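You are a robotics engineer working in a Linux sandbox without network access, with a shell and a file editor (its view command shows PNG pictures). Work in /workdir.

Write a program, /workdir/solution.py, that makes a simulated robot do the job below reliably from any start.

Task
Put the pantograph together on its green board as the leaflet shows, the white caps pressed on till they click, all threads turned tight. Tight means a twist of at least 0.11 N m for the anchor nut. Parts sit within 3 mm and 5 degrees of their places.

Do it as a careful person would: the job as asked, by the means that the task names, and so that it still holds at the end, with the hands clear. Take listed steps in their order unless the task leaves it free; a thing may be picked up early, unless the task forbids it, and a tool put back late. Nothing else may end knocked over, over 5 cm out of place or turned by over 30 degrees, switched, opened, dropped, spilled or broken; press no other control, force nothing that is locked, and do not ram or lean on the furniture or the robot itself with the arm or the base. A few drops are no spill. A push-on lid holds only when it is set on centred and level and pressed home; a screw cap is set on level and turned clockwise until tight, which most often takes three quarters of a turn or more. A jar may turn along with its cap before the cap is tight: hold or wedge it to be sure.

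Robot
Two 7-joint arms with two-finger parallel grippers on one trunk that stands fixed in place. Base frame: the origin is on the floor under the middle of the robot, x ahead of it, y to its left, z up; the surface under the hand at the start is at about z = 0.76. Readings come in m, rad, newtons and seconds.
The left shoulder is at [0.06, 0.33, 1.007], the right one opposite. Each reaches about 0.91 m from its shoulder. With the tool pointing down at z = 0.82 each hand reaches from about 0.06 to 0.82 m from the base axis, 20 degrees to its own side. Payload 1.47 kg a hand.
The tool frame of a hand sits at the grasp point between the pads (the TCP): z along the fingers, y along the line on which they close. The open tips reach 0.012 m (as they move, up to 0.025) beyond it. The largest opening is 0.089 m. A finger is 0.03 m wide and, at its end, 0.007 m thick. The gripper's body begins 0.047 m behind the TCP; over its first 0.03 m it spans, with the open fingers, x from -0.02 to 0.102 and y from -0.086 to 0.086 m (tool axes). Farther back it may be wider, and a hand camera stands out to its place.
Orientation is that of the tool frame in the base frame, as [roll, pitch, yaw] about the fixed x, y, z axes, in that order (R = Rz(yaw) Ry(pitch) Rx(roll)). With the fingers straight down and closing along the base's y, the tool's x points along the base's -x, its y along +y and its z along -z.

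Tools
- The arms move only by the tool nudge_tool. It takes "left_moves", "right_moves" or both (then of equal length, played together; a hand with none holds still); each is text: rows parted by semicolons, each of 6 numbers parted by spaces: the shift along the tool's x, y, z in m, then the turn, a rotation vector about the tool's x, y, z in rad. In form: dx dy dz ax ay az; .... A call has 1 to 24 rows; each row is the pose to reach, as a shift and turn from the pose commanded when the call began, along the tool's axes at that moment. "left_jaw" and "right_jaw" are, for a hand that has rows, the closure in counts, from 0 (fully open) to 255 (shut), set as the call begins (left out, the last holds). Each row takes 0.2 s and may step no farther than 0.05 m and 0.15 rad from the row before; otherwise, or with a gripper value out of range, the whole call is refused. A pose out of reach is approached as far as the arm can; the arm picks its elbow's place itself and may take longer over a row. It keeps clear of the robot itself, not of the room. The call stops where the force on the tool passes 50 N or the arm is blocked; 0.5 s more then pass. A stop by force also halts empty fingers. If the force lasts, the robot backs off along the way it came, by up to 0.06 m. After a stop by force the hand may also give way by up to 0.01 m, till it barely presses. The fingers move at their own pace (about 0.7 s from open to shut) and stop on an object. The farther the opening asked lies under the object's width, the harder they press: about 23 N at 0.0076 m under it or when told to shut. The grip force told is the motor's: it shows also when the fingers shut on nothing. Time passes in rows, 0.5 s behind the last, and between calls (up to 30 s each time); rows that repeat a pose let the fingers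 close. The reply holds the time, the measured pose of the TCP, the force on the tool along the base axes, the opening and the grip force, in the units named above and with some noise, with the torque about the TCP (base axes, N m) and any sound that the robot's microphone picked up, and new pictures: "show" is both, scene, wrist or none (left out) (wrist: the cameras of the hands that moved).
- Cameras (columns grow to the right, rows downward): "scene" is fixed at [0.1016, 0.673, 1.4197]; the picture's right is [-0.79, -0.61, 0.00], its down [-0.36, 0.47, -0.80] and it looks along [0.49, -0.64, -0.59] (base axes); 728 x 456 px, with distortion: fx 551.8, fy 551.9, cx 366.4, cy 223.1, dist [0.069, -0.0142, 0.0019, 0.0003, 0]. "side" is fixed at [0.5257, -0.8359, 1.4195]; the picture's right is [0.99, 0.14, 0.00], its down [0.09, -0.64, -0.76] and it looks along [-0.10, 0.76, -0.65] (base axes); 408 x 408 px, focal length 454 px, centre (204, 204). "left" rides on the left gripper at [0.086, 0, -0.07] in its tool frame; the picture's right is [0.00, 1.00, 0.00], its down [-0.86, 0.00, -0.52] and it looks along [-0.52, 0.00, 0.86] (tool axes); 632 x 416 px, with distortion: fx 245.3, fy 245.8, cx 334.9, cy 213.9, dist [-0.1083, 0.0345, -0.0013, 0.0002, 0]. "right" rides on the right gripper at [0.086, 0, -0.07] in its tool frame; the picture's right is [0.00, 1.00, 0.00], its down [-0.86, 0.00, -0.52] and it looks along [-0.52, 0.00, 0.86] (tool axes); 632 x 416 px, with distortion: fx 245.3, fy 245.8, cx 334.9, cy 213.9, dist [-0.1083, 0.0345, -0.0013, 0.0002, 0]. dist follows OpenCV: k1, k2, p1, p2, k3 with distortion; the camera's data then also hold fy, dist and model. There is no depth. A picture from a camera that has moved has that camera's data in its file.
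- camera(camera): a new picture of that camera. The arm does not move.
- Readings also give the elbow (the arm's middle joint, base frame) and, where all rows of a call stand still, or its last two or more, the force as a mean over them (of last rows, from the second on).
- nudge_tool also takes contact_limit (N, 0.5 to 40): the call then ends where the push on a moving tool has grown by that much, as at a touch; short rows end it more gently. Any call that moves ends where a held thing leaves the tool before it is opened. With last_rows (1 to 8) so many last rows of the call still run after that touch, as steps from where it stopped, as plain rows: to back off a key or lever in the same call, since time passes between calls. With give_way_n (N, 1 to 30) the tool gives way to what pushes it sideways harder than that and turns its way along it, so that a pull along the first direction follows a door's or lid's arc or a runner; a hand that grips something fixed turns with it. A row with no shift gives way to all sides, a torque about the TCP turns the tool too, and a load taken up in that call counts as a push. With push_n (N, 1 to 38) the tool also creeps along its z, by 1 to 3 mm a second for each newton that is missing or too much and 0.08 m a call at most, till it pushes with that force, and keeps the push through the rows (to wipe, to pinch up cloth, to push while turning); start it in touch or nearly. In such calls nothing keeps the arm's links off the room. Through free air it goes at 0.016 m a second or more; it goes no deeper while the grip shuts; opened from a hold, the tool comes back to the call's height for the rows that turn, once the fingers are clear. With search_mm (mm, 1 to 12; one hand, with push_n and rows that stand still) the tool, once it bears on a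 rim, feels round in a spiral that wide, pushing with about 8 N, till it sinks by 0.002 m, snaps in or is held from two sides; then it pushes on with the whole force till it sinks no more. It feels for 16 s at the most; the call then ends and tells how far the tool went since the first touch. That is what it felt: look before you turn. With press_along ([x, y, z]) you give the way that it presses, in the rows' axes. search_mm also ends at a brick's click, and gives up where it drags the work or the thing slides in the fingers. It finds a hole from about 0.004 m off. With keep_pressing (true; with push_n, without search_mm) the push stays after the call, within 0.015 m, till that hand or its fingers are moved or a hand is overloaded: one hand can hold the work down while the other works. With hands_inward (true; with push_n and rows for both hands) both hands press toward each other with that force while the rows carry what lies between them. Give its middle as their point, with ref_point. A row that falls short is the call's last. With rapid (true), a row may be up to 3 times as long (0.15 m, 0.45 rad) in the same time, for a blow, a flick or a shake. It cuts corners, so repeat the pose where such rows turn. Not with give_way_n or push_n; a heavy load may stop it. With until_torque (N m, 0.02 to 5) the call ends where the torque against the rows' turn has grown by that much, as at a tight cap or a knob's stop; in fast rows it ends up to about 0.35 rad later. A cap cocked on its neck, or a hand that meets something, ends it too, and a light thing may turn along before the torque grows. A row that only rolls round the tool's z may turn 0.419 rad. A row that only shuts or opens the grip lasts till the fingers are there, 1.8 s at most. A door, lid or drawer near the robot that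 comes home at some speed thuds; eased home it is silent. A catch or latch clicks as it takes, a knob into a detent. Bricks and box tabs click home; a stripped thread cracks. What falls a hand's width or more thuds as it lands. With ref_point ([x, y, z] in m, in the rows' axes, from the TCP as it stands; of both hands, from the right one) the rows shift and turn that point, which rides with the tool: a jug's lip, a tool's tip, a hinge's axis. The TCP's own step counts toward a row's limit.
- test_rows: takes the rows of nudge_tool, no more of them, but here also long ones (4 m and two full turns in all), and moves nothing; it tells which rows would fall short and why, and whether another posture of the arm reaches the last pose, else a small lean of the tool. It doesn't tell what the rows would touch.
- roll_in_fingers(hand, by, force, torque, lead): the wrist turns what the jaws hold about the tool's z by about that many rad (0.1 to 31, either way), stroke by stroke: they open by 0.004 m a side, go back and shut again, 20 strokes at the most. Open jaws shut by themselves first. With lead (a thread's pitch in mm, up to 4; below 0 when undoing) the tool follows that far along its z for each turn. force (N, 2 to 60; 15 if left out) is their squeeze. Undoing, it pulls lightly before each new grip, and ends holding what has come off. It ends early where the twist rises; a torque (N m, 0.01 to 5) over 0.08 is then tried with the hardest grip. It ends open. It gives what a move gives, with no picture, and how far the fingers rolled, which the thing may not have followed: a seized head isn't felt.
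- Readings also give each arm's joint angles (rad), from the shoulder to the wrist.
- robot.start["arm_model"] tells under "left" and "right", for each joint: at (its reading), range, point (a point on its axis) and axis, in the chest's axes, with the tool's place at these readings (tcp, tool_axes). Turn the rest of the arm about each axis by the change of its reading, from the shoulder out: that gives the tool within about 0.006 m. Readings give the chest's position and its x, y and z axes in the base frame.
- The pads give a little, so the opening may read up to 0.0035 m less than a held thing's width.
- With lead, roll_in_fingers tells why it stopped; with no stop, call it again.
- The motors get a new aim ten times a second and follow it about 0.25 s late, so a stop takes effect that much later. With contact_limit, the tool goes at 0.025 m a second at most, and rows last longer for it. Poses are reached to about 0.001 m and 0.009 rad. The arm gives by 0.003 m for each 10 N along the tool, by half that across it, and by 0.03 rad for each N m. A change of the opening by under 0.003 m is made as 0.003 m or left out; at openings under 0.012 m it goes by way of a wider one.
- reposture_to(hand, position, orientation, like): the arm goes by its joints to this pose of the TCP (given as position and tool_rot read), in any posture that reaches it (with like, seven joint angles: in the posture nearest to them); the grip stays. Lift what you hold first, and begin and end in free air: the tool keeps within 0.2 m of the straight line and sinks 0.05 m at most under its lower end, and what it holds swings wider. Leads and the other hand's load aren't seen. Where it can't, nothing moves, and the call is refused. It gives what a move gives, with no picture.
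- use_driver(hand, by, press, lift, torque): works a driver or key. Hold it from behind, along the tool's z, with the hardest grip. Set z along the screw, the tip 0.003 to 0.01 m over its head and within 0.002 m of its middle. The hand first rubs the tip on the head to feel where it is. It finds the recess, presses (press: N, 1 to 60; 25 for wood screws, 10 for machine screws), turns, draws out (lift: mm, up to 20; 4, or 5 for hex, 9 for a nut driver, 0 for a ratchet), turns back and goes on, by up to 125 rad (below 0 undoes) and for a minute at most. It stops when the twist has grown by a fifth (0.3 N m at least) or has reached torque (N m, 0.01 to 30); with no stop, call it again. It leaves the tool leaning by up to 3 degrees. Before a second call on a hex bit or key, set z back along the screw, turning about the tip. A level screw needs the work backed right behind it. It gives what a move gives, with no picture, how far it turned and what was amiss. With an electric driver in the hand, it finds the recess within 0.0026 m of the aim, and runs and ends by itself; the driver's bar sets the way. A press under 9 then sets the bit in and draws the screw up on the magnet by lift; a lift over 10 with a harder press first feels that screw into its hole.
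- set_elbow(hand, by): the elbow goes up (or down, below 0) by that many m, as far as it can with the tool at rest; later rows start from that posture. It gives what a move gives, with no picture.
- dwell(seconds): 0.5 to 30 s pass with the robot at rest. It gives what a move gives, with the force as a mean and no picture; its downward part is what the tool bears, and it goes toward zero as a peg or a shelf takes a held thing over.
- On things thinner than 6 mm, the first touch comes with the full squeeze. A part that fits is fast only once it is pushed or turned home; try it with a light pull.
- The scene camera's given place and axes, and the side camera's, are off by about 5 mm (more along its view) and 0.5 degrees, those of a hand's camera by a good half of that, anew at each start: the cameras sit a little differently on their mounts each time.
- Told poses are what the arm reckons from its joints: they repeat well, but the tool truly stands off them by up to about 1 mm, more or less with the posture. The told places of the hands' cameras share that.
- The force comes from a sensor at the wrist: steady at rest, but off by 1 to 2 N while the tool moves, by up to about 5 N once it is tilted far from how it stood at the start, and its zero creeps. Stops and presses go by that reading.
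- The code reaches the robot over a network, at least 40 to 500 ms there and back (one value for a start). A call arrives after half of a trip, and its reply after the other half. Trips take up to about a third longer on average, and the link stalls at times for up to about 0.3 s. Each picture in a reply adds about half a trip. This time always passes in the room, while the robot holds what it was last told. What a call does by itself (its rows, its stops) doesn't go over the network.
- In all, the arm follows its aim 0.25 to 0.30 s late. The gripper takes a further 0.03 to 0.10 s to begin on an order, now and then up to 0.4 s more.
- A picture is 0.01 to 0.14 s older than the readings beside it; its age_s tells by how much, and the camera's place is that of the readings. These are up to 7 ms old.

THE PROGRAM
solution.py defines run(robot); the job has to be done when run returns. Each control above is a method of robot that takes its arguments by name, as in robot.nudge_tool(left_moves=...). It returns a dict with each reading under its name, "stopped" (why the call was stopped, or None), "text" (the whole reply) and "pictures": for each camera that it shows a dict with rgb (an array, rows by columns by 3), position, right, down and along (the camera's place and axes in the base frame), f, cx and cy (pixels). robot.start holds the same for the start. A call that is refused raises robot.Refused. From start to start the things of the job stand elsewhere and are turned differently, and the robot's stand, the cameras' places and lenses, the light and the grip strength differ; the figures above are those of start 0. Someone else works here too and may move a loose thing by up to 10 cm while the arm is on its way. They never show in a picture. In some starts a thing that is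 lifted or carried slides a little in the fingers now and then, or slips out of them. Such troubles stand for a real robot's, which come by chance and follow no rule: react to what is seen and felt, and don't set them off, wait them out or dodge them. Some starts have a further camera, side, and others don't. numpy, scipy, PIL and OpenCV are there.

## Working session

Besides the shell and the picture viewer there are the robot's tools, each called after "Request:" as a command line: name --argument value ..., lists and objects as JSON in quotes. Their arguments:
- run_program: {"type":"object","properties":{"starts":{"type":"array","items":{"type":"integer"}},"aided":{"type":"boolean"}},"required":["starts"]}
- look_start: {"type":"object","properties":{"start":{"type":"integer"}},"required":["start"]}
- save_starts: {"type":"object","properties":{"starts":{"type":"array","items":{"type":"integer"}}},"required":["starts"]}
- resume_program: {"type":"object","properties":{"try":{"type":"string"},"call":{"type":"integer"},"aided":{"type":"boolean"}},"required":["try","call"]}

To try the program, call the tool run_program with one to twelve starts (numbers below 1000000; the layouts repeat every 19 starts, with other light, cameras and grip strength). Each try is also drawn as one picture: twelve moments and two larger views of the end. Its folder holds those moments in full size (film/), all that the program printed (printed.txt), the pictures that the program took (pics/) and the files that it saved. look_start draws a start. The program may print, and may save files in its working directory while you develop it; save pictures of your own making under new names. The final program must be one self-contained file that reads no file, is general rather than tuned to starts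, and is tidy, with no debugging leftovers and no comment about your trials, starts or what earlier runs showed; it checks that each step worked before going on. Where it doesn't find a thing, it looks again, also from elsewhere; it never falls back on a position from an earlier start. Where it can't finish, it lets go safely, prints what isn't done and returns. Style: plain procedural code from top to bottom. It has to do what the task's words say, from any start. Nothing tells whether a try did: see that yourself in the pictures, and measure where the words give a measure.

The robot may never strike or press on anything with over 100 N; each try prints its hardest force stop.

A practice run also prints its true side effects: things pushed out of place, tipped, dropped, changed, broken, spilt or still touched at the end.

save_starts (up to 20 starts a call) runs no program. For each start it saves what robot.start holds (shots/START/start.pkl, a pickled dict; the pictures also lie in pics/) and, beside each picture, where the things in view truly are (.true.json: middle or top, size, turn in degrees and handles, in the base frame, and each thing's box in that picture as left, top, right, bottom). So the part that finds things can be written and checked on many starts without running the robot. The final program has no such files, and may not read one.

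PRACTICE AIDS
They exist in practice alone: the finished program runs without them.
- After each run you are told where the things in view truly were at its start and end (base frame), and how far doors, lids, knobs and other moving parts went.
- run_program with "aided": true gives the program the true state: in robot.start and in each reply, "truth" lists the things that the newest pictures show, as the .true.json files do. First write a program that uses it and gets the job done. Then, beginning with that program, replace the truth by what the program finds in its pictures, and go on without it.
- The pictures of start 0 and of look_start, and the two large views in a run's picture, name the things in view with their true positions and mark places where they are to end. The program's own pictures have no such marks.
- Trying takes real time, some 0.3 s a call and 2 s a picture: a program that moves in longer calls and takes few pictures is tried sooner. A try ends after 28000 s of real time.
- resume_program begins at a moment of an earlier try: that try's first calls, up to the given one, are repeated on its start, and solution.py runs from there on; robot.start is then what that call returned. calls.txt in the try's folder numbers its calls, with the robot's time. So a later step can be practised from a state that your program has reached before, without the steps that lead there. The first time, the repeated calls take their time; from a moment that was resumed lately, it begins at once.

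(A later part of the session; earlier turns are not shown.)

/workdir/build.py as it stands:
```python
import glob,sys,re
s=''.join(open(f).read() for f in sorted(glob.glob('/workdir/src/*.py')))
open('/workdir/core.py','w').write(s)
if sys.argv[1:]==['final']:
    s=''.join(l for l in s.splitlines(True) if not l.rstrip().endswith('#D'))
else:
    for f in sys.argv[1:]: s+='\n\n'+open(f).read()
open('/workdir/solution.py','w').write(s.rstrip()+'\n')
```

```bash
cd /workdir && cat src/25_colour.py src/30_board.py src/50_parts.py
```

```text
# ---------------------------------------------------------------- colours

# Ranges of log(red / green), log(blue / green), log(blue / red) and log(green), each taken
# against the colour of the board, so that the light and the camera's cast drop out.
ANY = (-9, 9)
PALETTE = {"mat": ((-0.15, 0.22), (0.12, 0.6), (0.04, 9), ANY),
           "board": ((-0.2, 0.15), (-0.25, 0.1), ANY, ANY),
           "grey": ((0.15, 0.48), (-0.08, 0.35), (-0.42, 0.03), ANY),
           "black": ((0.15, 0.48), (-0.08, 0.35), (-0.42, 0.03), (-9, 0.2)),
           "white": ((0.15, 0.48), (-0.08, 0.35), (-0.42, 0.05), (0.05, 9)),
           "red": ((0.62, 9), (-0.15, 0.4), ANY, ANY),
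           "yellow": ((0.28, 0.68), (-9, -0.33), ANY, ANY),
           "brass": ((0.28, 1.1), (-9, -0.33), ANY, ANY),
           "lattice": ((0.72, 9), (-9, -0.3), ANY, ANY),
           "wood": ((0.42, 0.68), (-0.55, -0.1), ANY, ANY)}
COLOUR_OF = {"foot": "black", "tracer": "red", "cap": "white", "ring": "white", "nut": "brass",
             "holder": "brass", "long": "wood", "short": "wood"}


def near_lines(view, redness):
    """The share of thin red lines round each pixel. They alone tell the yellow cloth from brass."""
    pixel = (view["place"][2] - TABLE_Z) / view["focal"][0]
    redness = cv2.GaussianBlur(redness, (0, 0), 0.5 * MM / pixel)
    ridges = cv2.morphologyEx(redness, cv2.MORPH_TOPHAT, disc(max(3 * MM / pixel, 2.3)).astype(np.uint8))
    return cv2.GaussianBlur(np.clip((ridges - 0.12) / 0.1, 0, 1), (0, 0), 2 * MM / pixel)


def colour_map(view, colour):
    """How well each pixel of a hand camera's view has that colour, from 0 to 1."""
    if colour not in view:
        red, green, blue = cv2.split(np.log(view["rgb"] + 6) - STATE["tint"][view["hand"]])
        inside = [np.minimum(value - low, high - value) * sharpness for value, (low, high), sharpness
                  in zip((red - green, blue - green, blue - red, green), PALETTE[colour], (14, 14, 14, 5))]
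        if colour == "brass":
            inside.append(0.5 - 5 * near_lines(view, red - green))
        view[colour] = cv2.convertScaleAbs(np.clip(np.min(inside, 0) + 0.5, 0, 1), alpha=255)
    return view[colour] / np.float32(255)


def colour_votes(views, colour, points):
    """The mean of a colour at points of the room, over the views that have them in sight."""
    total, count = 0.0, 0.3
    for view in views:
        value, in_sight = seen_at(view, colour_map(view, colour), points)
        total, count = total + value * in_sight, count + in_sight
    return (total / count).astype(np.float32)


def measure_tint(views):
    grid = board_point(plane_grid([0, 0], BOARD_HALF - 0.01, 0, 5 * MM))
    colours = [rgb[in_sight] for rgb, in_sight in (seen_at(view, view["rgb"], grid) for view in views)]
    STATE["tint"][views[0]["hand"]] = np.log(np.percentile(np.concatenate(colours), 60, axis=0) + 6).astype(np.float32)


# ---------------------------------------------------------------- the board

BRIGHTER = np.ones(3) / np.sqrt(3)
# A step from the board to the cloth that neither shade on the board nor the cloth's pattern shows.
TO_CLOTH = np.array([0.88, -0.41, -0.23])


def greenness(rgb):
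    logs = np.log(rgb + 8)
    return ((logs[..., 1] - logs[..., 0] > 0.17) & (logs[..., 1] - logs[..., 2] > 0.06)
            & (logs[..., 1] - logs[..., 2] < 0.55)).astype(np.float32)


def board_point(local):
    origin, axes = STATE["board"]
    return origin + np.asarray(local) @ axes.T


def on_board(points):
    origin, axes = STATE["board"]
    return (np.asarray(points) - origin) @ axes


def local_seat(step):
    """The pose, in the board's frame, of the part that this step fits."""
    _, spots, height = STEPS[step]
    first, last = SPOTS[spots[0]], SPOTS[spots[-1]]
    return (first + last) / 2 + UP * height * MM, turn(UP * bearing(last - first))


def seat(step):
    origin, axes = local_seat(step)
    return board_point(origin), STATE["board"][1] @ axes


def board_contour(view):
    """The edges of the board, its posts, its empty recesses and its arms that face this camera."""
    eye, done, parts = on_board(view["place"]), STATE["done"], []
    for axis in (0, 1):
        for side in (-1, 1):
            out, along = np.eye(3)[axis] * side, np.eye(3)[1 - axis] * (BOARD_HALF[1 - axis] - 3 * MM)
            middle = out * BOARD_HALF[axis] - UP * BOARD_THICK * (eye @ out > BOARD_HALF[axis])
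            parts.append(line_contour(middle - along, middle + along, out, TO_CLOTH, 50))
    if "arm 1" not in done:
        parts.append(circle_contour(SPOTS["anchor"] + UP * ANCHOR_HEIGHT, POST_RADIUS, [-0.8, -0.5, 0.2]))
    if "arm 3" not in done:
        parts.append(circle_contour(SPOTS["boss"] + UP * BOSS_HEIGHT, POST_RADIUS, -BRIGHTER))
    for name in RECESSES:
        if f"foot {name}" not in done:
            rim = circle_contour(SPOTS[name], RECESS_RADIUS, BRIGHTER, 40)
            parts.append(only(rim, dot(unit(rim[0] - eye), rim[2]) > 0.12))
    for step in done:
        if STEPS[step][0] in ARM_HOLES:
            origin, axes = local_seat(step)
            edges = placed(arm_contour(STEPS[step][0], (eye - origin) @ axes), origin, axes)
            nearest = np.min([length((edges[0] - spot)[:, :2]) for spot in SPOTS.values()], 0)
            parts.append(only(edges, nearest > 13 * MM))
    return placed(join(parts), *STATE["board"])


def best_rectangle(evidence, cell, half, rim):
    """Where a rectangle best covers the evidence, with none on a rim round it: score, cell and yaw."""
    size = np.arange(-int((length(half) + rim) / cell), int((length(half) + rim) / cell) + 1) * cell
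    around = np.stack(np.meshgrid(size, size, [0], indexing="ij"), -1)[:, :, 0]
    best = (-np.inf, None, None)
    for yaw in np.arange(-np.pi / 2, np.pi / 2, 0.04):
        beyond = (np.abs(around @ turn(UP * yaw))[..., :2] - half).max(-1)
        inside, outside = beyond < 0, (beyond >= 0) & (beyond < rim)
        mask = (inside / inside.sum() - 0.7 * outside / outside.sum()).astype(np.float32)
        scores = cv2.filter2D(evidence, -1, mask, borderType=cv2.BORDER_CONSTANT)
        index = np.unravel_index(scores.argmax(), scores.shape)
        best = max(best, (scores[index], index, yaw), key=lambda entry: entry[0])
    return best


def spot_board(views):
    """A rough pose of the board, from the green that the views show on its plane."""
    grid = plane_grid([0.58, 0.0], [0.42, 0.6], TABLE_Z + BOARD_THICK, 4 * MM)
    total, count = 0.0, 0.3
    for view in views:
        green, in_sight = seen_at(view, greenness(view["rgb"]), grid)
        total, count = total + green * in_sight, count + in_sight
    evidence = ((total - 0.4 * (count - 0.3)) / count).astype(np.float32)
    score, index, yaw = best_rectangle(evidence, 4 * MM, BOARD_HALF, 0.02)
    if score < 0.15:
        raise Setback("the board is not in sight")
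    STATE["board"] = grid[index], turn(UP * yaw)


def orient_board(views):
    """Of the two ways round, take the one with the white boss and the brass post in place."""
    origin, axes = STATE["board"]
    ring = circle_contour(np.zeros(3), 7 * MM, BRIGHTER)[0]
    scores = []
    for way in (axes, axes @ turn(UP * np.pi)):
        green = [np.zeros(1)]
        for name, height in (("anchor", ANCHOR_HEIGHT), ("boss", BOSS_HEIGHT)):
            for view in views:
                rgb, in_sight = seen_at(view, view["rgb"], origin + (SPOTS[name] + UP * height + ring) @ way.T)
                green.append(greenness(rgb)[in_sight] - 0.5)
        scores.append((np.concatenate(green).sum(), way))
    STATE["board"] = origin, min(scores, key=lambda entry: entry[0])[1]


def fit_board(views, reaches=(5, 3, 2), mount=False):
    """Refine the board's pose on its edges and, if asked, the mount of the views' camera too.
    Returns the share of edges found."""
    hand = views[0]["hand"]
    loose = 1e-6 if not mount else 1.0
    spread = np.array([0.02, 0.02, 1e-6 if mount else 0.5 * MM, 0.0015, 0.0015, 0.1,
                       *[0.01 * loose] * 3, *[0.01 * loose] * 3])
    for reach in reaches:
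        origin, axes = STATE["board"]
        rows, wanted, weights, expected = [], [], [], 0
        for view in views:
            points, normals, offsets, size, found = find_edges(view, board_contour(view), reach)
            own = -np.c_[normals @ view["axes"].T, cross(points - view["place"], normals) @ view["axes"].T]
            rows.append(np.c_[normals, cross(points - origin, normals), own * mount][found])
            wanted.append(offsets[found])
            weights.append(1 / (0.6 * size[found]))
            expected += len(found)
        drift = np.r_[0, 0, origin[2] - TABLE_Z - BOARD_THICK, swing(UP, axes[:, 2])[:2], np.zeros(7)]
        step, met = robust_step(np.concatenate(rows), np.concatenate(wanted), np.concatenate(weights),
                                np.diag(1 / spread), -drift / spread, 0.35 * reach)
        STATE["board"] = origin + step[:3], turn(step[3:6]) @ axes
        if mount:
            STATE["mount"][hand] = STATE["mount"][hand] + step[6:]
            for view in views:
                apply_mount(view)
    return met.sum() / max(expected, 60)


# ---------------------------------------------------------------- the shapes of the small parts

# Each is a stack of cylinders (from, to, radius) up its axis, from the middle of the widest one.
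SHAPES = {kind: np.array(stack) * MM for kind, stack in {
    "foot": [(-7, 7, 11), (7, 25, 2.4)],
    "tracer": [(-7, 7, 11), (7, 25, 2.4)],
    "cap": [(-6.5, 6.5, 9)],
    "nut": [(-3.5, 3.5, 11), (-8.5, -3.5, 6)],
    "ring": [(-5.5, 5.5, 13)],
    "holder": [(-8, 8, 7), (-19, -8, 2.4), (-22.5, -19, 1.8), (-25, -22.5, 0.6), (8, 23, 2.8)]}.items()}
BORES = {"cap": [(-6.5 * MM, 2.4 * MM)], "nut": [(-8.5 * MM, 2.2 * MM), (3.5 * MM, 2.2 * MM)],
         "ring": [(-5.5 * MM, 2.7 * MM), (5.5 * MM, 2.7 * MM)]}
ARM_HOLES = {"long": np.linspace(-103.1, 103.1, 7) * MM, "short": np.linspace(-51.55, 51.55, 3) * MM}
ARM_HALF = {"long": np.array([113.1, 8, 2.5]) * MM, "short": np.array([61.55, 8, 2.5]) * MM}


def ray_hits(shape, points, rays, nearest):
    """Whether rays, in a part's own frame, pass through it beyond that distance."""
    a = rays[..., 0] ** 2 + rays[..., 1] ** 2 + 1e-12
    b = points[..., 0] * rays[..., 0] + points[..., 1] * rays[..., 1]
    c = points[..., 0] ** 2 + points[..., 1] ** 2
    climb = np.where(np.abs(rays[..., 2]) < 1e-9, 1e-9, rays[..., 2])
    hit = False
    for low, high, radius in shape:
        root = np.sqrt(np.maximum(b * b - a * (c - radius ** 2), 0))
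        ends = (low - points[..., 2]) / climb, (high - points[..., 2]) / climb
        enter = np.maximum(np.maximum((-b - root) / a, np.minimum(*ends)), nearest)
        hit = hit | (np.minimum((-b + root) / a, np.maximum(*ends)) > enter)
    return hit


def part_contour(kind, base, axis, eye, spacing=1.5 * MM):
    """The edges of a part seen from the eye, for one pose or an array of poses.
    Returns points, tangents, outward directions, which are in sight and which are outline."""
    shape = SHAPES[kind]
    along = dot(eye - base, axis)[..., None]
    towards = eye - base - along * axis
    across = length(towards)[..., None]
    frame = np.stack([unit(towards), cross(axis, unit(towards)), axis], -2)
    zero = 0 * across
    rims = [(z, radius, side) for low, high, radius in shape for z, side in ((low, -1), (high, 1))
            if not any(z in other[:2] and other[2] > radius for other in shape)]
    pieces = []
    for z, radius, side in rims + [(z, radius, 0) for z, radius in BORES.get(kind, [])]:
        count = int(2 * np.pi * radius / spacing / 2) * 2 + 2
        out = flat(zero + (np.arange(count) + 0.5) * 2 * np.pi / count)
        pieces.append((radius * out + UP * z, cross(UP, out), out + UP * side))
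    for low, high, radius in shape:
        heights = np.arange(low + spacing / 2, high, spacing)
        for side in (-1, 1):
            out = flat(side * np.arccos(np.minimum(radius / (across + 1e-9), 1)) + 0 * heights)
            pieces.append((radius * out + UP * heights[:, None], UP + 0 * out, out))
    points, tangents, outwards = (np.concatenate(column, -2) for column in zip(*pieces))
    rays = unit(np.stack([across, zero, along], -1) - points)
    normals = unit(cross(tangents, rays))
    normals *= np.where(dot(normals, outwards) < 0, -1, 1)[..., None]
    visible = ~ray_hits(shape, points + 0.02 * MM * outwards, rays, 0.2 * MM)
    outline = visible & ~ray_hits(shape, points + 0.7 * MM * normals, rays, -1.0)
    return base[..., None, :] + points @ frame, tangents @ frame, normals @ frame, visible, outline


def find_any_edges(view, points, tangents, outwards, reach):
    """Like find_edges, for edges whose colours aren't known; the nearer of two equal ones wins."""
    lines, normals, size, in_sight = across_contour(view, points, tangents, outwards, reach + 1)
    values = np.maximum(sample(view["rgb"], lines, cv2.INTER_CUBIC), 1)
    steps, light_steps = (length(v[:, 2:] - v[:, :-2]) for v in (values, values ** 1.9))
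    away = np.linspace(-1, 1, steps.shape[1])
    summit = light_steps >= ndimage.maximum_filter1d(light_steps, 3, axis=1)
    index = (np.sqrt(steps) * summit * (1 - 0.6 * away ** 2))[:, 1:-1].argmax(1) + 1
    offset, _ = peak(light_steps * (np.abs(np.arange(steps.shape[1]) - index[:, None]) <= 1))
    strength = steps[np.arange(len(index)), index]
    trust = np.clip(strength / 12, 0, 1) * (strength > 3) * (np.abs(offset) < reach)
    return points[in_sight], normals[in_sight], (offset * size)[in_sight], size[in_sight], trust[in_sight]


def arm_contour(kind, eye):
    """The outline and the holes of a wooden arm, in its own frame like the eye."""
    half, parts = ARM_HALF[kind], []
    for way, first, second in ((0, 1, 2), (1, 2, 0), (2, 0, 1)):
        along = np.eye(3)[way] * (half[way] - 1.5 * MM)
        for a, b in product((-1, 1), repeat=2):
            out = a * np.eye(3)[first] + b * np.eye(3)[second]
            if (a * eye[first] > half[first]) != (b * eye[second] > half[second]):
                parts.append(line_contour(out * half - along, out * half + along, out, [-0.8, 0.25, 0.35],
                                          (32, 8, 2)[way]))
    for x in ARM_HOLES[kind]:
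        hole = np.array([x, 0, half[2] * np.sign(eye[2])])
        if abs(unit(eye - hole)[2]) > 0.25:
            parts.append(circle_contour(hole, 2.75 * MM, [0.75, 0.65, 0], 14))
    return join(parts)


def edges_of(kind, pose, view, reach, floor=0.0):
    """A part's edges matched to a view, but for those that are sunk under the floor."""
    origin, axes = pose
    if kind in ARM_HOLES:
        return find_edges(view, placed(arm_contour(kind, (view["place"] - origin) @ axes), *pose), reach)
    points, tangents, outwards, visible, _ = part_contour(kind, origin, axes[:, 2], view["place"], MM)
    visible &= points[:, 2] > floor
    return find_any_edges(view, points[visible], tangents[visible], outwards[visible], reach)


def fit_pose(kind, pose, views, spread, frame=np.eye(3), reaches=(4, 3, 2, 2), floor=0.0):
    """Refine a part's pose on its edges. The spread tells how far it may be off, along and about
    the frame's axes; a seventh unknown takes up the blur that swells or shrinks an outline.
    Returns the pose and the share of its edges that are in place."""
    origin, axes = pose
    prior = np.eye(7)
    prior[:6, :6] = np.kron(np.eye(2), frame.T)
    prior /= np.r_[spread, 0.3 * MM][:, None]
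    for reach in reaches:
        points, normals, offsets, size, trust = join(edges_of(kind, (origin, axes), view, reach, floor)
                                                     for view in views)
        drift = np.r_[origin - pose[0], turn_of(axes @ pose[1].T), 0]
        rows, weights = np.c_[normals, cross(points - origin, normals), np.ones(len(size))], trust / (0.8 * size)
        step, _ = robust_step(rows, offsets, weights, prior, -prior @ drift, 0.5 * reach)
        origin, axes = origin + step[:3], turn(step[3:6]) @ axes
    in_place = trust / (1 + ((offsets - rows @ step) / size) ** 2)
    return (origin, axes), in_place.sum() / max(len(trust), 30)
```

```bash
cd /workdir && cat src/55_find.py src/60_relief.py
```

```text
# ---------------------------------------------------------------- finding the parts

def disc(radius):
    """A round kernel; the radius is in cells."""
    size = np.arange(-int(radius), int(radius) + 1)
    return (np.hypot(size[:, None], size) <= radius).astype(np.float32)


def upright(axis):
    """The frame whose z is this axis."""
    return turn(swing(UP, axis))


def tilt_of(pose):
    return np.arccos(np.clip(pose[1][2, 2], -1, 1))


def depth_below(kind, axes):
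    """How far the lowest point of a small part with this axis lies under its middle."""
    climb = axes[..., 2]
    return np.max([radius * np.sqrt(np.maximum(1 - climb ** 2, 0)) - end * climb
                   for low, high, radius in SHAPES[kind] for end in (low, high)], 0)


def body_colour(kind):
    """Black and white both glint and shade, so outlines go by their common grey."""
    return "grey" if COLOUR_OF[kind] in ("black", "white") else COLOUR_OF[kind]


def spot_blobs(views, colour, middle, half):
    """Middles of round patches of a colour on the table that the views agree on, the clearest first."""
    cell = 1.5 * MM
    inner = disc(6.5 * MM / cell)
    rim = disc(21 * MM / cell) - np.pad(disc(15.5 * MM / cell), 4)
    grids = np.array([plane_grid(middle, half, TABLE_Z + z * MM, cell) for z in (7, 12, 17, 22)])
    votes = [colour_votes(views, colour, grid) for grid in grids]
    filled, around = (np.array([cv2.filter2D(layer, -1, kernel / kernel.sum()) for layer in votes])
                      for kernel in (inner, rim))
    ground = sum(colour_votes(views, name, grids[0]) for name in ("mat", "board", "yellow", "lattice"))
    scores = (filled - 0.7 * around) * (filled > 0.55) * (cv2.filter2D(ground, -1, rim / rim.sum()) > 0.4)
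    tops = (scores >= ndimage.maximum_filter(scores, (7, 13, 13))) & (scores > (0.42 if colour == "brass" else 0.55))
    blobs = []
    for point in grids[tops][np.argsort(-scores[tops])]:
        if all(length((point - other)[:2]) > 14 * MM for other in blobs):
            blobs.append(point)
    return blobs


def edge_maps(view):
    """For eight directions, how strong an edge that runs that way is near each pixel, from 0 to 1."""
    if "edges" not in view:
        gx, gy = (cv2.Sobel(view["rgb"], -1, k, 1 - k, scale=0.125) for k in (1, 0))
        xx, xy, yy = dot(gx, gx), dot(gx, gy), dot(gy, gy)
        size = np.sqrt(xx + yy)
        across = ((xx * s * s - 2 * xy * s * c + yy * c * c) / (size ** 2 + 1e-3)
                  for c, s, _ in flat(np.arange(8) * np.pi / 8).tolist())
        maps = (cv2.GaussianBlur(share ** 2 * size / (size + 5), (0, 0), 0.8) for share in across)
        view["edges"] = np.array([cv2.convertScaleAbs(image, alpha=255) for image in maps])
    return view["edges"] / np.float32(255)


def inner_points(kind):
    """Points inside a small part with the colour that each shows and its weight."""
    low, high, radius = SHAPES[kind][0]
    rim = flat(np.arange(8) * np.pi / 4) * (radius - 2 * MM)
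    pieces = [(np.r_[rim + UP * (low + 2 * MM), rim + UP * (high - 2 * MM)], body_colour(kind), 0.5)]
    return pieces + [(UP * np.linspace(start + 2 * MM, end - 2 * MM, 4)[:, None], "grey", 0.2)
                     for start, end, thickness in SHAPES[kind] if 2 * MM < thickness < 3 * MM]


@lru_cache
def frames_all_round(count):
    """The upright frame, and so many more with their z spread evenly over all directions."""
    index = np.arange(count) + 0.5
    climb = 1 - 2 * index / max(count, 1)
    axes = flat(index * 2.39996) * np.sqrt(1 - climb ** 2)[:, None] + UP * climb[:, None]
    return np.array([upright(axis) for axis in (UP, *axes)])


def resting_poses(kind, middle, views, count):
    """The likeliest distinct poses of a small part resting on the ground near a middle; the first is upright."""
    frames = frames_all_round(300 * (count > 1))
    axes = frames[:, :, 2]
    origins = middle * [1, 1, 0] + UP * (LEVELS[1] + depth_below(kind, axes))[:, None]
    shifts = np.array([plane_grid([0, 0], 7.5 * MM, z - LEVELS[1], 1.5 * MM) for z in LEVELS]).reshape(-1, 3)
    scores = np.zeros((len(axes), len(shifts)))
    for view in views:
        height, width = view["clear"].shape
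        steps = project(view, origins[0] + shifts)[0] - project(view, origins[0])[0]
        steps = steps.round().astype(int) @ [1, width]

        def gather(maps, points, layers, weights):
            pixels = project(view, points)[0].round().astype(int)
            weights = weights * seen_at(view, view["clear"], points)[1] / weights.sum(1, keepdims=True)
            starts = layers * height * width + pixels @ [1, width]
            return np.array([weight @ (maps.take(start[:, None] + steps, mode="clip") - 0.35)
                             for start, weight in zip(starts, weights.astype(np.float32))])

        points, tangents, _, visible, _ = part_contour(kind, origins, axes, view["place"], 4 * MM)
        along = project(view, points + tangents * MM)[0] - project(view, points)[0]
        scores += gather(edge_maps(view), points, np.round(bearing(along) * 8 / np.pi).astype(int) % 8, visible)
        for points, colour, weight in inner_points(kind):
            points = origins[:, None] + points @ frames.transpose(0, 2, 1)
            scores += weight * gather(colour_map(view, colour), points, 0, np.ones(points.shape[:2]))
    poses = []
    for _ in range(count):
        way = scores.max(1).argmax() if poses else 0
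        poses.append((origins[way] + shifts[scores[way].argmax()], frames[way]))
        scores[axes @ axes[way] > 0.97] = -np.inf
    return poses


def likeness(kind, pose, edges, views):
    """How surely a small part lies in this pose: its edges are in place, its colour fills its
    outline and ends there, and it rests on something."""
    origin, axes = pose
    fill = spill = 0.0
    for view in views:
        points, _, outwards, _, outline = part_contour(kind, origin, axes[:, 2], view["place"], 2 * MM)
        body = outline & (length(cross(points - origin, axes[:, 2])) > 5 * MM)
        points, outwards = points[body], outwards[body]
        inside = np.r_[points - 2.5 * MM * outwards, (points + origin) / 2]
        fill += np.mean(np.multiply(*seen_at(view, colour_map(view, COLOUR_OF[kind]), inside)))
        spill += np.mean(seen_at(view, colour_map(view, body_colour(kind)), points + 3 * MM * outwards)[0])
    gap = np.abs(origin[2] - depth_below(kind, axes[:, 2]) - LEVELS).min()
    return edges + 0.5 * (fill - spill) / (len(views) + 0.5) - min(0.15, 0.03 * max(0, gap / MM - 1.5))


def settle(kind, middle, views, count):
    """The pose of a small part of this kind near this middle that fits the views best, and how well."""
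    close = min(length(view["place"] - middle) for view in views) < 0.17
    fits = [fit_pose(kind, pose, views, [3 * MM] * 3 + [0.2] * 3, reaches=reaches)
            for pose in resting_poses(kind, middle, views, count)
            for reaches in [(3, 3, 2, 2)] + [(7, 5, 4, 3, 2, 2)] * int(close)]
    return max(((pose, likeness(kind, pose, edges, views)) for pose, edges in fits), key=lambda fit: fit[1])


def settle_arm(kind, pose, views):
    """The pose of an arm near this one, flat or on its edge, that fits the views best, and how well."""
    axes = turn(UP * bearing(pose[1][:, 0])) @ turn([0, -np.arcsin(pose[1][2, 0]), 0])
    return max((fit_pose(kind, (pose[0], axes @ turn([roll, 0, 0])), views, [5 * MM] * 3 + [0.1, 0.1, 0.1],
                         reaches=(6, 5, 4, 3, 2, 2)) for roll in (0, np.pi / 2)), key=lambda fit: fit[1])


def covers(kind, pose, points, margin):
    """Whether points lie over or under an arm."""
    return (np.abs((points - pose[0]) @ turn(UP * bearing(pose[1][:, 0]))) < ARM_HALF[kind] + margin)[..., :2].all(-1)


def spot_arms(views, middle, half):
    """The arms that lie loose round this middle, from the colour of their wood."""
    cell = 2.5 * MM
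    grids = np.array([plane_grid(middle, half, TABLE_Z + z * MM, cell) for z in (10, 18, 26, 34)])
    votes = np.array([colour_votes(views, "wood", grid) for grid in grids])
    evidence, arms = votes.max(0), []
    for step in STATE["done"]:
        if STEPS[step][0] in ARM_HALF:
            evidence[covers(STEPS[step][0], seat(step), grids[0], 5 * MM)] = 0.15
    for kind in ["long"] * still_wanted("long") + ["short"] * still_wanted("short"):
        score, index, yaw = best_rectangle(evidence, cell, ARM_HALF[kind][:2], 6 * MM)
        pose = grids[0][index], turn(UP * yaw)
        layer = votes[:, covers(kind, pose, grids[0], 0)].sum(1).argmax()
        pose, edges = settle_arm(kind, (grids[layer][index] - UP * 2.5 * MM, pose[1]), views)
        note('  arm', kind, pose[0], score, edges)  #D
        if score > 0.25 and edges > 0.45:
            arms.append({"kind": kind, "pose": pose, "score": edges + score})
            evidence[covers(kind, pose, grids[0], 5 * MM)] = 0.15
    return arms


def boss_edges(pose, views):
    """How far the views bear out the nut's boss and bore in this pose."""
    points, _, offsets, size, trust = join(edges_of("nut", pose, view, 2) for view in views)
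    fine = length(cross(points - pose[0], pose[1][:, 2])) < SHAPES["nut"][0][2] - MM
    return (trust / (1 + (offsets / size) ** 2) - 0.4)[fine].sum()


def bore_below(pose, views):
    """How clearly the views show a cap's dark bore in the lower face of this pose, and none in the upper."""
    ring, total = flat(np.arange(12) * np.pi / 6) @ pose[1].T, 0.0
    for view, end in product(views, (-1, 1)):
        face = pose[0] + end * SHAPES["cap"][0][1] * pose[1][:, 2]
        if end * unit(view["place"] - face) @ pose[1][:, 2] > 0.25:
            inner, outer = (seen_at(view, view["rgb"], face + radius * MM * ring)[0].mean(-1) for radius in (1.2, 5))
            total += end * (inner.mean() / (np.median(outer) + 1) - 0.9)
    return total


def blunter_on_top(pose, views):
    """The holder's upper pin ends square and its lower one in a point. This is how much more of their
    bright metal the views show at the corners of the upper end of this pose than of the lower."""
    along = np.outer([1, -1], np.arange(20.5, 22.6, 0.5) * MM)[..., None] * pose[1][:, 2]
    across = np.outer([1, -1], np.array([1.5, 2, 2.5, 3.75, 4.4, 5]) * MM).reshape(-1, 1, 1, 1)
    total = 0.0
    for view in views:
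        side = unit(cross(pose[1][:, 2], pose[0] - view["place"]))
        rgb, in_sight = seen_at(view, view["rgb"], pose[0] + along + across * side)
        upper, lower = np.tile([1, 1, 1, -1, -1, -1], 2) @ rgb.min(-1).mean(-1)
        total += (upper - lower) * in_sight.all()
    return total


def right_way_round(kind, pose, views):
    """Of a pose and the same upside down, the one that the views bear out. Only the ring has no right way."""
    ways = [pose, (pose[0], pose[1] * [1, -1, -1])]
    if kind in ("foot", "tracer"):
        return pose
    if kind == "ring":
        return max(ways, key=lambda way: way[1][2, 2])
    evidence = {"nut": boss_edges, "cap": bore_below, "holder": blunter_on_top}[kind]
    ways = [fit_pose(kind, way, views, [2 * MM] * 3 + [0.1] * 3, reaches=(3, 2, 2))[0] for way in ways]
    note('  ends', kind, [evidence(way, views) for way in ways])  #D
    return max(ways, key=lambda way: evidence(way, views))


def identify(colour, middle, views, count):
    """The small part of this colour that best explains the views near this middle, of so many poses tried."""
    views = [view for view in views if seen_at(view, view["clear"], middle[None])[1][0]]
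    parts = [{"kind": None, "pose": (middle, np.eye(3)), "score": 0.0}]
    for kind in SHAPES:
        if body_colour(kind) == colour and len(views) > 1:
            pose, score = settle(kind, middle, views, count)
            parts.append({"kind": kind, "pose": pose, "score": score})
    return max(parts, key=lambda part: part["score"])


# ---------------------------------------------------------------- what stands in the way

CELL = 2 * MM
MAP_HALF = np.array([0.36, 0.64])
MARGINS = np.array([2, 4, 8, 14]) * MM
WIDE = 0.022
OVER_PARTS = TABLE_Z + 0.04
PARKED = np.array([0.32, 0.45, 1.0])
# The palm, the camera, the box behind the palm and the wrist, in the tool frame.
HAND_BOXES = [((-0.03, 0.03), (-0.047, 0.047), (-0.12, -0.047)), ((0.06, 0.103), (-0.02, 0.02), (-0.1, -0.047)),
              ((-0.062, -0.03), (-0.03, 0.03), (-0.13, -0.085)), ((-0.05, 0.05), (-0.058, 0.058), (-0.31, -0.12))]


def cells(points):
    """The indices of points in a height map."""
    index = ((points[..., :2] - STATE["home"][:2] + MAP_HALF) / CELL).round().astype(int)
    return tuple(np.moveaxis(np.clip(index, 0, (2 * MAP_HALF / CELL).round().astype(int) - 1), -1, 0))


def grow(image, radius):
    return cv2.dilate(image.astype(np.float32), disc(radius / CELL).astype(np.uint8))


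def wider_than(mask, radius):
    return grow(grow(~mask, radius) == 0, radius) > 0


def lattice(box, spacing):
    """Points all over the faces of a box."""
    sides = [np.linspace(low, high, int((high - low) / spacing) + 2) for low, high in box]
    points = np.stack(np.meshgrid(*sides), -1).reshape(-1, 3)
    return points[(points[:, :, None] == np.array(box)).any((1, 2))]


@lru_cache
def surface(kind):
    """Points all over a part, in its own frame."""
    if kind in ARM_HALF:
        return lattice([(-half, half) for half in ARM_HALF[kind]], 1.8 * MM)
    pieces = []
    for low, high, radius in {**SHAPES, **POSTS}[kind]:
        points = lattice([(-radius, radius), (-radius, radius), (low, high)], 1.2 * MM)
        points[:, :2] *= np.minimum(1, radius / (length(points[:, :2]) + 1e-9))[:, None]
        pieces.append(points)
    return np.concatenate(pieces)


def stamp(heights, kind, pose):
    points = pose[0] + surface(kind) @ pose[1].T
    np.maximum.at(heights, cells(points), points[:, 2])


def over_board(points, margin):
    return (np.abs(on_board(points)[..., :2]) < BOARD_HALF + margin).all(-1)


def bare(view):
    return sum(colour_map(view, name) for name in ("mat", "yellow", "lattice"))


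def map_ground(views):
    """Where the table, a mat or the board is in plain sight, and where things hide the table."""
    grid = plane_grid(STATE["home"], MAP_HALF - 1e-6, TABLE_Z + 3 * MM, CELL)
    ground = over_board(grid, 4 * MM)
    for view in views:
        value, in_sight = seen_at(view, bare(view), grid)
        ground |= in_sight & (value > 0.6)
    labels = ndimage.label(ground)[0]
    ground &= (np.bincount(labels.ravel()) > 0.02 / CELL ** 2)[labels]
    # What isn't ground is floor if it lies before the table or beside it, and a thing if it lies further on.
    return ground, ndimage.minimum_filter1d(np.maximum.accumulate(ground, 0), 31, axis=1) & ~ground


def map_table(views, ground, things):
    """The heights of the table, its mats and the things on it that aren't part of the job."""
    grid = plane_grid(STATE["home"], MAP_HALF - 1e-6, TABLE_Z + 3 * MM, CELL)
    table, surfaces = ground | things, [bare(view) + colour_map(view, "board") for view in views]
    heights = np.zeros(ground.shape, np.float32)
    around = table & (grow(wider_than(things, 3 * MM), 0.04) > 0)
    for height in np.array([0, 10, 22, 36, 50]) * MM:
        points = grid[around] + UP * height
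        for view, image in zip(views, surfaces):
            value, in_sight = seen_at(view, image, points)
            rays = points - view["place"]
            behind = cells(points - rays * (height / rays[:, 2:]))
            points = points[~(in_sight & ((ground[behind] & (value > 0.6)) | ~table[behind]))]
        heights[cells(points)] = height + 0.015
    parts = np.zeros_like(heights)
    for part in STATE["loose"]:
        stamp(parts, part["kind"], part["pose"])
    foreign = (grow(parts, 5 * MM) == 0) & ~over_board(grid, 6 * MM)
    heights *= wider_than((heights > 0) & foreign, 2 * MM)
    # A wide thing may be as tall as a leaning card that hides that much of the table.
    depth = ndimage.distance_transform_edt(things) * CELL
    heights = np.maximum(heights, np.minimum(0.02 + 2.75 * depth, 0.3) * wider_than(things & foreign, WIDE))
    mats = np.zeros(ground.shape, np.uint8)
    blue = colour_votes(views, "mat", grid + UP * 3 * MM) > 0.4
    for outline in cv2.findContours(blue.astype(np.uint8), cv2.RETR_EXTERNAL, cv2.CHAIN_APPROX_SIMPLE)[0]:
        if cv2.contourArea(outline) > 0.004 / CELL ** 2:
            cv2.fillConvexPoly(mats, cv2.convexHull(outline), 1)
    return TABLE_Z + np.maximum(heights, MAT_THICK * mats).astype(np.float32)


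def relief(without=None):
    """The heights of everything, and the same widened by each of the margins."""
    heights = STATE["table"].copy()
    heights[cells(board_point(plane_grid([0, 0], BOARD_HALF, 0, MM)))] = LEVELS[2]
    for name in POSTS:
        stamp(heights, name, (board_point(SPOTS[name]), np.eye(3)))
    for step in STATE["done"]:
        stamp(heights, STEPS[step][0], seat(step))
    for kind, pose in STATE["cleats"]:
        stamp(heights, kind, pose)
    for part in STATE["loose"]:
        if part is not without:
            stamp(heights, part["kind"], part["pose"])
    return np.array([heights] + [grow(heights, margin) for margin in MARGINS])


@lru_cache
def hand_points(*widths):
    """Points on the fingers at these openings, and on the rest of the hand and the wrist."""
    boxes = [finger_boxes(width) for width in widths]
    fingers = [lattice(box, 5 * MM) for each in boxes for box in each[:3] + each[4:7]]
    body = [lattice(box, 0.02) for box in HAND_BOXES + boxes[-1][3::4]]
    return np.concatenate(fingers), np.concatenate(body)


def lift_needed(heights, places, axes, points):
    """By how much each of these tool poses has to rise for its points to be over the heights of one map or several."""
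    points = places[:, None] + points @ axes.transpose(0, 2, 1)
    return (heights[(..., *cells(points))] - points[..., 2]).max(-1)


def hand_and_load(hand, width):
    """Points on the fingers and on what they hold, and points on the rest of the hand."""
    fingers, body = hand_points(round(max(opening(hand), width or 0), 2))
    if held := STATE["held"]:
        fingers = np.r_[fingers, held["grip"][0] + surface(held["kind"])[::7] @ held["grip"][1].T]
    return fingers, body


def cross_over(hand, place, axes, width=None, **options):
    """Rise, cross over all that is in the way, and come down on a pose. What is tall stands at the
    far side of the table, so the way may bend towards the robot."""
    wide, (fingers, body) = relief()[-1], hand_and_load(hand, width)
    poses = [STATE["aim"][hand][:2]] + path_to(hand, place, axes, 0.025 if STATE["held"] else 0.035)
    places, frames = (np.array(column) for column in zip(*poses))
    bend = np.minimum(np.sin(np.linspace(0, np.pi, len(poses))) * 1.5, 1)[:, None] * [-1, 0, 0]
    ways = []
    for back in (0, 0.06, 0.12):
        way = places + back * bend
        lifts = np.maximum(lift_needed(np.maximum(wide, OVER_PARTS), way, frames, fingers),
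                           lift_needed(wide, way, frames, body))
        level = (way[:, 2] + lifts).max() + 8 * MM
        ways.append((np.maximum(level - places[:, 2], 0).mean() + 0.4 * back, np.maximum(way, UP * level - [9, 9, 0])))
    way = min(ways, key=lambda entry: entry[0])[1]
    corners = [poses[0], (way[0], frames[0]), *zip(way, frames), (way[-1], axes), poses[-1]]
    rows = [(a + (b - a) * share, frame) for (a, _), (b, frame) in zip(corners, corners[1:])
            for count in [int(length(b - a) / 0.036) + 1] for share in np.arange(1, count + 1) / count]
    return follow(hand, rows, width, **options)


def unwind(hand):
    """The shoulder and the upper arm wind up against each other as the arm moves about. They are
    turned back where the upper arm stands upright, so that the hand hardly stirs."""
    place, axes, _ = STATE["aim"][hand]
    heading = np.clip(outward(hand, place), -0.5, 0.5)
    place = shoulder(hand) + 0.45 * flat(heading) - UP * 0.05
    axes = tool_axes(heading + np.clip(wrap(bearing(cross(axes[:, 1], -UP)) - heading), -1.2, 1.2))
    lift = lift_needed(grow(relief()[-1], 0.03), place[None], axes[None], np.concatenate(hand_and_load(hand, 0)))[0]
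    place = place + UP * max(lift + 0.06, 0)
    cross_over(hand, place, axes)
    joints = elbow_up(hand, place, axes)[0]
    try:
        STATE["reply"] = STATE["robot"].reposture_to(hand=hand, position=place.tolist(), like=joints.tolist(),
                                                     orientation=Rotation.from_matrix(axes).as_euler("xyz").tolist())
    except STATE["robot"].Refused as refusal:
        print(f"The {hand} arm keeps its posture: {refusal}")
    forget_aim(hand)


def travel(hand, place, axes, width=None, **options):
    """Go to a pose from anywhere, with the other hand out of the way and the arm in a good posture."""
    make_room(hand)
    joints, far = np.abs(reading(hand, "joint angles")), length((place - STATE["aim"][hand][0])[:2]) > 0.12
    wound = joints[0] > 2.4 or (far and joints[2] > (1.05 if STATE["held"] else 0.7) and place[0] > PARKED[0])
    for _ in range(2):
        try:
            if wound:
                unwind(hand)
            return cross_over(hand, place, axes, width, **options)
        except Shortfall:
            wound = True
    STATE["shunned"].append((hand, place, axes))
    raise Setback(f"the {hand} hand could not get to a pose")


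def look_from(hand, place, axes, width=None):
    travel(hand, place, axes, width, rest=3, show="wrist")
    return last_view(hand)


def parking(hand):
    return PARKED * [1, 1 if hand == "left" else -1, 1]


def park(hand):
    place = parking(hand)
    if length(tool_pose(hand)[0] - place) > 0.03:
        travel(hand, place, tool_axes(outward(hand, place)))


def make_room(hand):
    """One hand works at a time; the other waits at its own side."""
    if STATE["working"] != hand:
        park(STATE["working"])
        STATE["working"] = hand
```

```bash
cd /workdir && cat src/65_survey.py
```

```text
# ---------------------------------------------------------------- looking round

def begin(robot):
    """Set up all that the program keeps track of."""
    start = robot.start
    STATE.clear()
    STATE.update(robot=robot, reply=start, working="left", held=None, done=[], loose=[], shunned=[], phantoms=[],
                 cleats=[], clicked=False, surveys=-1, aim={}, tare={}, arm={}, mount={}, tint={})
    # A refused call and a fit that finds nothing to work on are setbacks like any other.
    STATE["setbacks"] = (Setback, robot.Refused, ValueError)
    for hand in HANDS:
        STATE["arm"][hand] = read_arm(start, hand)
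        STATE["mount"][hand] = np.zeros(6)
        forget_aim(hand)
        tare(hand)


def find_board():
    """A rough pose of the board from the first pictures, or else from the hands held over the table."""
    views = [make_view(picture, name if name in HANDS else None)
             for name, picture in STATE["reply"]["pictures"].items()]
    try:
        spot_board(views)
    except Setback:
        for hand, side in zip(HANDS, (1, -1)):
            move(hand, np.array([0.45, 0.2 * side, 1.05]), tool_axes(0, 0.5))
            views.append(look(hand))
        spot_board(views)
    STATE["home"] = STATE["board"][0]
    STATE["table"] = np.full((2 * MAP_HALF / CELL).round().astype(int), TABLE_Z, np.float32)


def calibrate(hand):
    """Measure how the camera sits on the hand, from views of the board all round."""
    for _ in range(3):
        origin = STATE["board"][0]
        heading = outward(hand, origin)
        near = origin - flat(heading) * max(0.04, length((origin - shoulder(hand))[:2]) - 0.6)
        views = []
        STATE["mount"][hand] = np.zeros(6)
        for roll, lean, ahead, aside, height in ((-2.2, 0.0, 0, 0.1, 0.15), (-1.5, 0.25, 0, -0.08, 0.11),
                                                 (-0.7, 0.1, -0.03, 0.1, 0.13), (0.0, 0.45, -0.02, -0.1, 0.09),
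                                                 (0.0, 0.15, -0.02, 0, 0.2), (0.7, 0.3, -0.03, 0.08, 0.11),
                                                 (1.5, 0.0, 0, -0.1, 0.1), (2.2, 0.2, 0, 0.08, 0.14)):
            place = near + [0, aside, height] + ahead * flat(heading)
            if view := attempt(look_from, hand, place, tool_axes(heading, lean) @ turn(UP * roll), FULL_OPENING):
                views.append(view)
        spot_board(views)
        orient_board(views)
        share = fit_board(views, (12, 9, 6, 4, 3, 2, 2), mount=True)
        note('calibrated', hand, share, STATE["mount"][hand] * 1000, STATE["board"][0])  #D
        if share > 0.72:
            return measure_tint(views)
    raise Setback(f"the {hand} camera does not agree with the board")


def sweep(hand, shift):
    """Views from above of this hand's half of the table."""
    side, views = (1 if hand == "left" else -1), []
    for ahead, aside, height, roll in ((-0.08, 0.07, 0.22, 0.0), (0.07, 0.07, 0.22, 0.0), (0.1, 0.23, 0.2, -0.3),
                                       (0.01, 0.2, 0.27, 0.2), (-0.1, 0.23, 0.21, 0.0), (-0.1, 0.38, 0.21, 0.5),
                                       (0.0, 0.34, 0.26, -0.2), (0.1, 0.37, 0.2, 0.3)):
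        eye = STATE["home"] + [ahead, aside * side, height - BOARD_THICK] + shift
        inward = flat(outward(hand, eye)) * np.sign(0.53 - length(eye - shoulder(hand)))
        for away, lean in product(np.arange(0, 0.15, 0.02), (0.45, 0.25, 0.65, 0.05)):
            axes = tool_axes(outward(hand, eye) + roll, lean)
            place = eye + away * inward - axes @ CAMERA_AT
            if strain(hand, place, axes) < 1:
                views.append(look_from(hand, place, axes, FULL_OPENING))
                break
    return views


def is_taken(point):
    """Whether a post of the board or a part that is already fitted stands here."""
    names = [*POSTS] + [name for step in STATE["done"] for name in STEPS[step][1]]
    return any(length((on_board(point) - SPOTS[name])[:2]) < 13 * MM for name in names)


def doubts(part):
    """How often a close look has found no such part there."""
    return sum(kind == part["kind"] and length(middle - part["pose"][0]) < 8 * MM for kind, middle in STATE["phantoms"])


def merit(part):
    return part["score"] - 0.3 * doubts(part)


def still_wanted(kind):
    return sum(STEPS[step][0] == kind for step in STEPS if step not in STATE["done"])


def best_of(parts):
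    """As many distinct parts of each kind as the job still wants, the surest first."""
    chosen = []
    for part in sorted(parts, key=merit, reverse=True):
        if (part["score"] > 0.62 and sum(other["kind"] == part["kind"] for other in chosen) < still_wanted(part["kind"])
                and all(length(other["pose"][0] - part["pose"][0]) > 12 * MM for other in chosen)):
            chosen.append(part)
    return chosen


def spot_small_parts(views, colour, arms, clutter):
    """Most parts stand upright. Only while some are missing are the other patches tried in every pose."""
    blobs = [(middle, views[hand]) for hand, side in zip(HANDS, (1, -1))
             for middle in spot_blobs(views[hand], colour, STATE["home"] + [0, 0.25 * side, 0], [0.24, 0.28])
             if not is_taken(middle) and not clutter[cells(middle)]]
    parts = [identify(colour, *blob, 1) for blob in blobs]
    wanted = sum(still_wanted(kind) for kind in SHAPES if body_colour(kind) == colour)
    on_arm = [any(covers(arm["kind"], arm["pose"], middle, 4 * MM) for arm in arms) for middle, _ in blobs]
    for index in sorted(range(len(blobs)), key=lambda index: on_arm[index] - merit(parts[index])):
        if sum(merit(part) > 0.9 for part in best_of(parts)) == wanted:
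            break
        if merit(parts[index]) < 0.9:
            parts.append(identify(colour, *blobs[index], 8))
    note('  blobs', colour, len(blobs), len(parts) - len(blobs), sorted([p["score"] for p in parts if p["kind"]])[::-1][:wanted + 4])  #D
    return parts


def survey():
    """Find the board, the loose parts and all that stands in the way; each time from other places."""
    STATE["surveys"], STATE["views"] = STATE["surveys"] + 1, []
    shift = (0.025 * flat(2.4 * STATE["surveys"]) - [0.02, 0, 0]) * (STATE["surveys"] > 0)
    order = sorted(HANDS, key=lambda hand: hand != STATE["working"])
    views = {hand: sweep(hand, shift) for hand in order}
    every = views["left"] + views["right"]
    spot_board(every)
    orient_board(every)
    share = fit_board(views[order[1]], (10, 7, 5, 3, 2))
    note('survey board', share, STATE["board"][0])  #D
    if share < 0.45:
        raise Setback("the board is not where the views put it")
    arms = spot_arms(every, STATE["home"], [0.26, 0.52])
    ground, things = map_ground(every)
    small = [spot_small_parts(views, colour, arms, wider_than(things, WIDE)) for colour in ("grey", "red", "brass")]
    STATE["loose"] = best_of(sum(small, arms))
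    note('  found', [[part["kind"], part["pose"][0], part["score"], int(np.degrees(tilt_of(part["pose"])))] for part in STATE["loose"]])  #D
    STATE["table"], STATE["views"] = map_table(every, ground, things), every
    for view in every:
        view.pop("edges", None)
    keep('survey', dict(loose=list(STATE["loose"]), table=STATE["table"], board=STATE["board"]))  #D


def close_look(hand, target, roll, nearest):
    """A view of a target from as near as the hand can safely get, or None. The roll tells from which side."""
    wide = relief()[-1]
    points = np.concatenate(hand_points(0.04))
    for distance, lean, dip in product(nearest + np.arange(0, 0.13, 0.02), (0, 0.2, 0.4, 0.6, -0.2), (0.3, 0)):
        axes = tool_axes(outward(hand, target), lean) @ turn(UP * roll)
        dipped = axes @ turn([0, -dip, 0])
        place = target - distance * axes @ CAMERA_AXES[2] - dipped @ CAMERA_AT
        if (lift_needed(np.maximum(wide, OVER_PARTS), place[None], dipped[None], points)[0] < -9 * MM
                and strain(hand, place, dipped) < 1 and not is_shunned(hand, place[None], dipped[None])[0]):
            return look_from(hand, place, dipped, 0.04)
    return None


def close_views(target, rolls, nearest, hand=None):
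    """Close views of a target from several sides, by this hand or the nearer one."""
    hand = hand or min(HANDS, key=lambda hand: length(target - shoulder(hand)) - 0.05 * (hand == STATE["working"]))
    if reading(hand, "joint angles")[6] * STATE["arm"][hand]["axes"][0][2] < 0:
        rolls = rolls[::-1]
    views = [view for roll in rolls if (view := close_look(hand, target, roll, nearest))]
    if len(views) < 2:
        raise Setback("there is no way to look closely at a part")
    return views


def at_rest(kind, pose, views):
    """A small part that is nearly upright or level is taken to be exactly so, on the surface that it is near."""
    quarters = round(tilt_of(pose) / (np.pi / 2))
    if abs(tilt_of(pose) - quarters * np.pi / 2) > 0.12 or (quarters == 1 and kind not in ("holder", "cap", "ring")):
        return pose
    frame = turn(UP * bearing(pose[1][:, 2])) @ turn([0, quarters * np.pi / 2, 0])
    origin, frame = fit_pose(kind, (pose[0], frame), views, [2 * MM] * 3 + [1e-5, 1e-5, 0.05])[0]
    gap = min(LEVELS - origin[2] + depth_below(kind, frame[:, 2]), key=abs)
    note('   level', gap * 1000)  #D
    return origin + UP * gap * (abs(gap) < 2 * MM), frame


def inspect(part):
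    """Take a part's pose afresh from close by, and with it what stands round it."""
    kind, middle = part["kind"], part["pose"][0]
    if kind in ARM_HALF:
        views = close_views(middle, (-1.3, 0, 1.3), 0.17)
        pose, score = settle_arm(kind, part["pose"], views)
        sure = score > 0.5
    else:
        views = close_views(middle, np.linspace(-1.6, 1.6, 5 if kind == "holder" else 3), 0.09)
        found = identify(body_colour(kind), middle, views, 8)
        # A part that every survey finds there again, and no other in its stead, needs less proof.
        score = found["score"]
        sure = found["kind"] == kind and score > 0.68 - 0.04 * min(doubts(part), 2)
        pose = right_way_round(kind, found["pose"], views) if sure else None
    note('inspect', kind, score, sure and pose[0], sure and np.degrees(tilt_of(pose)), [length(v["place"] - middle) for v in views])  #D
    if not sure:
        STATE["phantoms"].append((kind, middle))
        raise Setback(f"a {kind} is not where it was seen")
    part["pose"] = pose if kind in ARM_HALF else at_rest(kind, pose, views)
    if kind in SHAPES:
        views = STATE["views"] + views
        closer = map_table(views, *map_ground(views))
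        STATE["table"] = np.where(STATE["table"] > LEVELS[2], np.minimum(closer, STATE["table"]), STATE["table"])
```

```bash
cd /workdir && rm -rf src_043 && cp -r src src_043 && python3 build.py final && python3 -m py_compile solution.py && wc solution.py && grep -n "#D\|note(\|keep(\|open(\|pickle\|truth\|TODO\|trial\|start [0-9]" solution.py; python3 unused.py; awk 'length>120' solution.py | head; grep -n "^STATE = {}" -A5 solution.py; python3 -m pyflakes solution.py 2>&1 | head; ls runs/043_start95; cat st.py
```

```text
 1965 12585 93563 solution.py
unused run
  no doc run
1965 lines; longest [(118, 1589), (118, 1872), (119, 525), (119, 1134), (119, 1160), (120, 295), (120, 1305), (120, 1320)]
{'robot', 'loose', 'cleats', 'shunned', 'views', 'setbacks', 'board', 'phantoms', 'clicked', 'tint', 'tare', 'reply', 'mount', 'surveys', 'home', 'arm', 'held', 'aim', 'table', 'working', 'done'}
50:STATE = {}
51-
52-
53-class Setback(Exception):
54-    """A step did not go as planned; the text says how."""
55-
python3.13: No module named pyflakes
calls.txt
film
film.png
log.pkl
notes.txt
pics
printed.txt
solution.py
import sys,glob,re
for d in sorted(glob.glob('/workdir/runs/%03d_*'%int(sys.argv[1]))):
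    try: L=open(d+'/notes.txt').read().split('\n')
    except Exception: continue
    out=[];n=0
    for l in L:
        if l.startswith('PLAN'): n=0; m=re.match(r'PLAN (.*?) (left|right) ([\d.]+)',l); cur=m.group(2)[0]
        elif l.startswith('SET DOWN'): out.append('SD')
        elif l.startswith('   touch'): n+=1
        elif l.startswith('   pressed'): w=l.split(); out.append('p%s%s'%(w[1],'+' if w[-3]!='0' else '-'))
        elif l.startswith('   pushed') and l.split()[1] not in('3.50','2'):
            w=l.split()
            if w[-3]=='True' and not (out and out[-1].startswith('P')): out.append('P'+w[1])
        elif l.startswith('   rolled'): out.append('R' if 'twist' in l.split('[')[0] else 'r')
        elif l.startswith('check'):
            m=re.match(r'check (.*?) \[\[(.*?)\] \[(.*?)\]\] ([\d.]+) ([\d.]+) ([\d.]+)',l); v=[abs(float(x)) for x in (m.group(2)+' '+m.group(3)).split()]
            flag='' if max(v)<1.2 and float(m.group(5))>0.42 and float(m.group(6))>0.58 else '(%s e%s c%s)'%(m.group(2),m.group(5),m.group(6))
            out.append(m.group(1).replace('foot ','f').replace('cap ','c').replace('arm ','a')[:3]+':%d%s'%(n,flag))
        elif l.startswith('!!') and ':' in l: out.append('!'+l.split(':')[1].split('#')[0].strip()[:28]+'!')
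    print(d.split('start')[1],' '.join(out))
```

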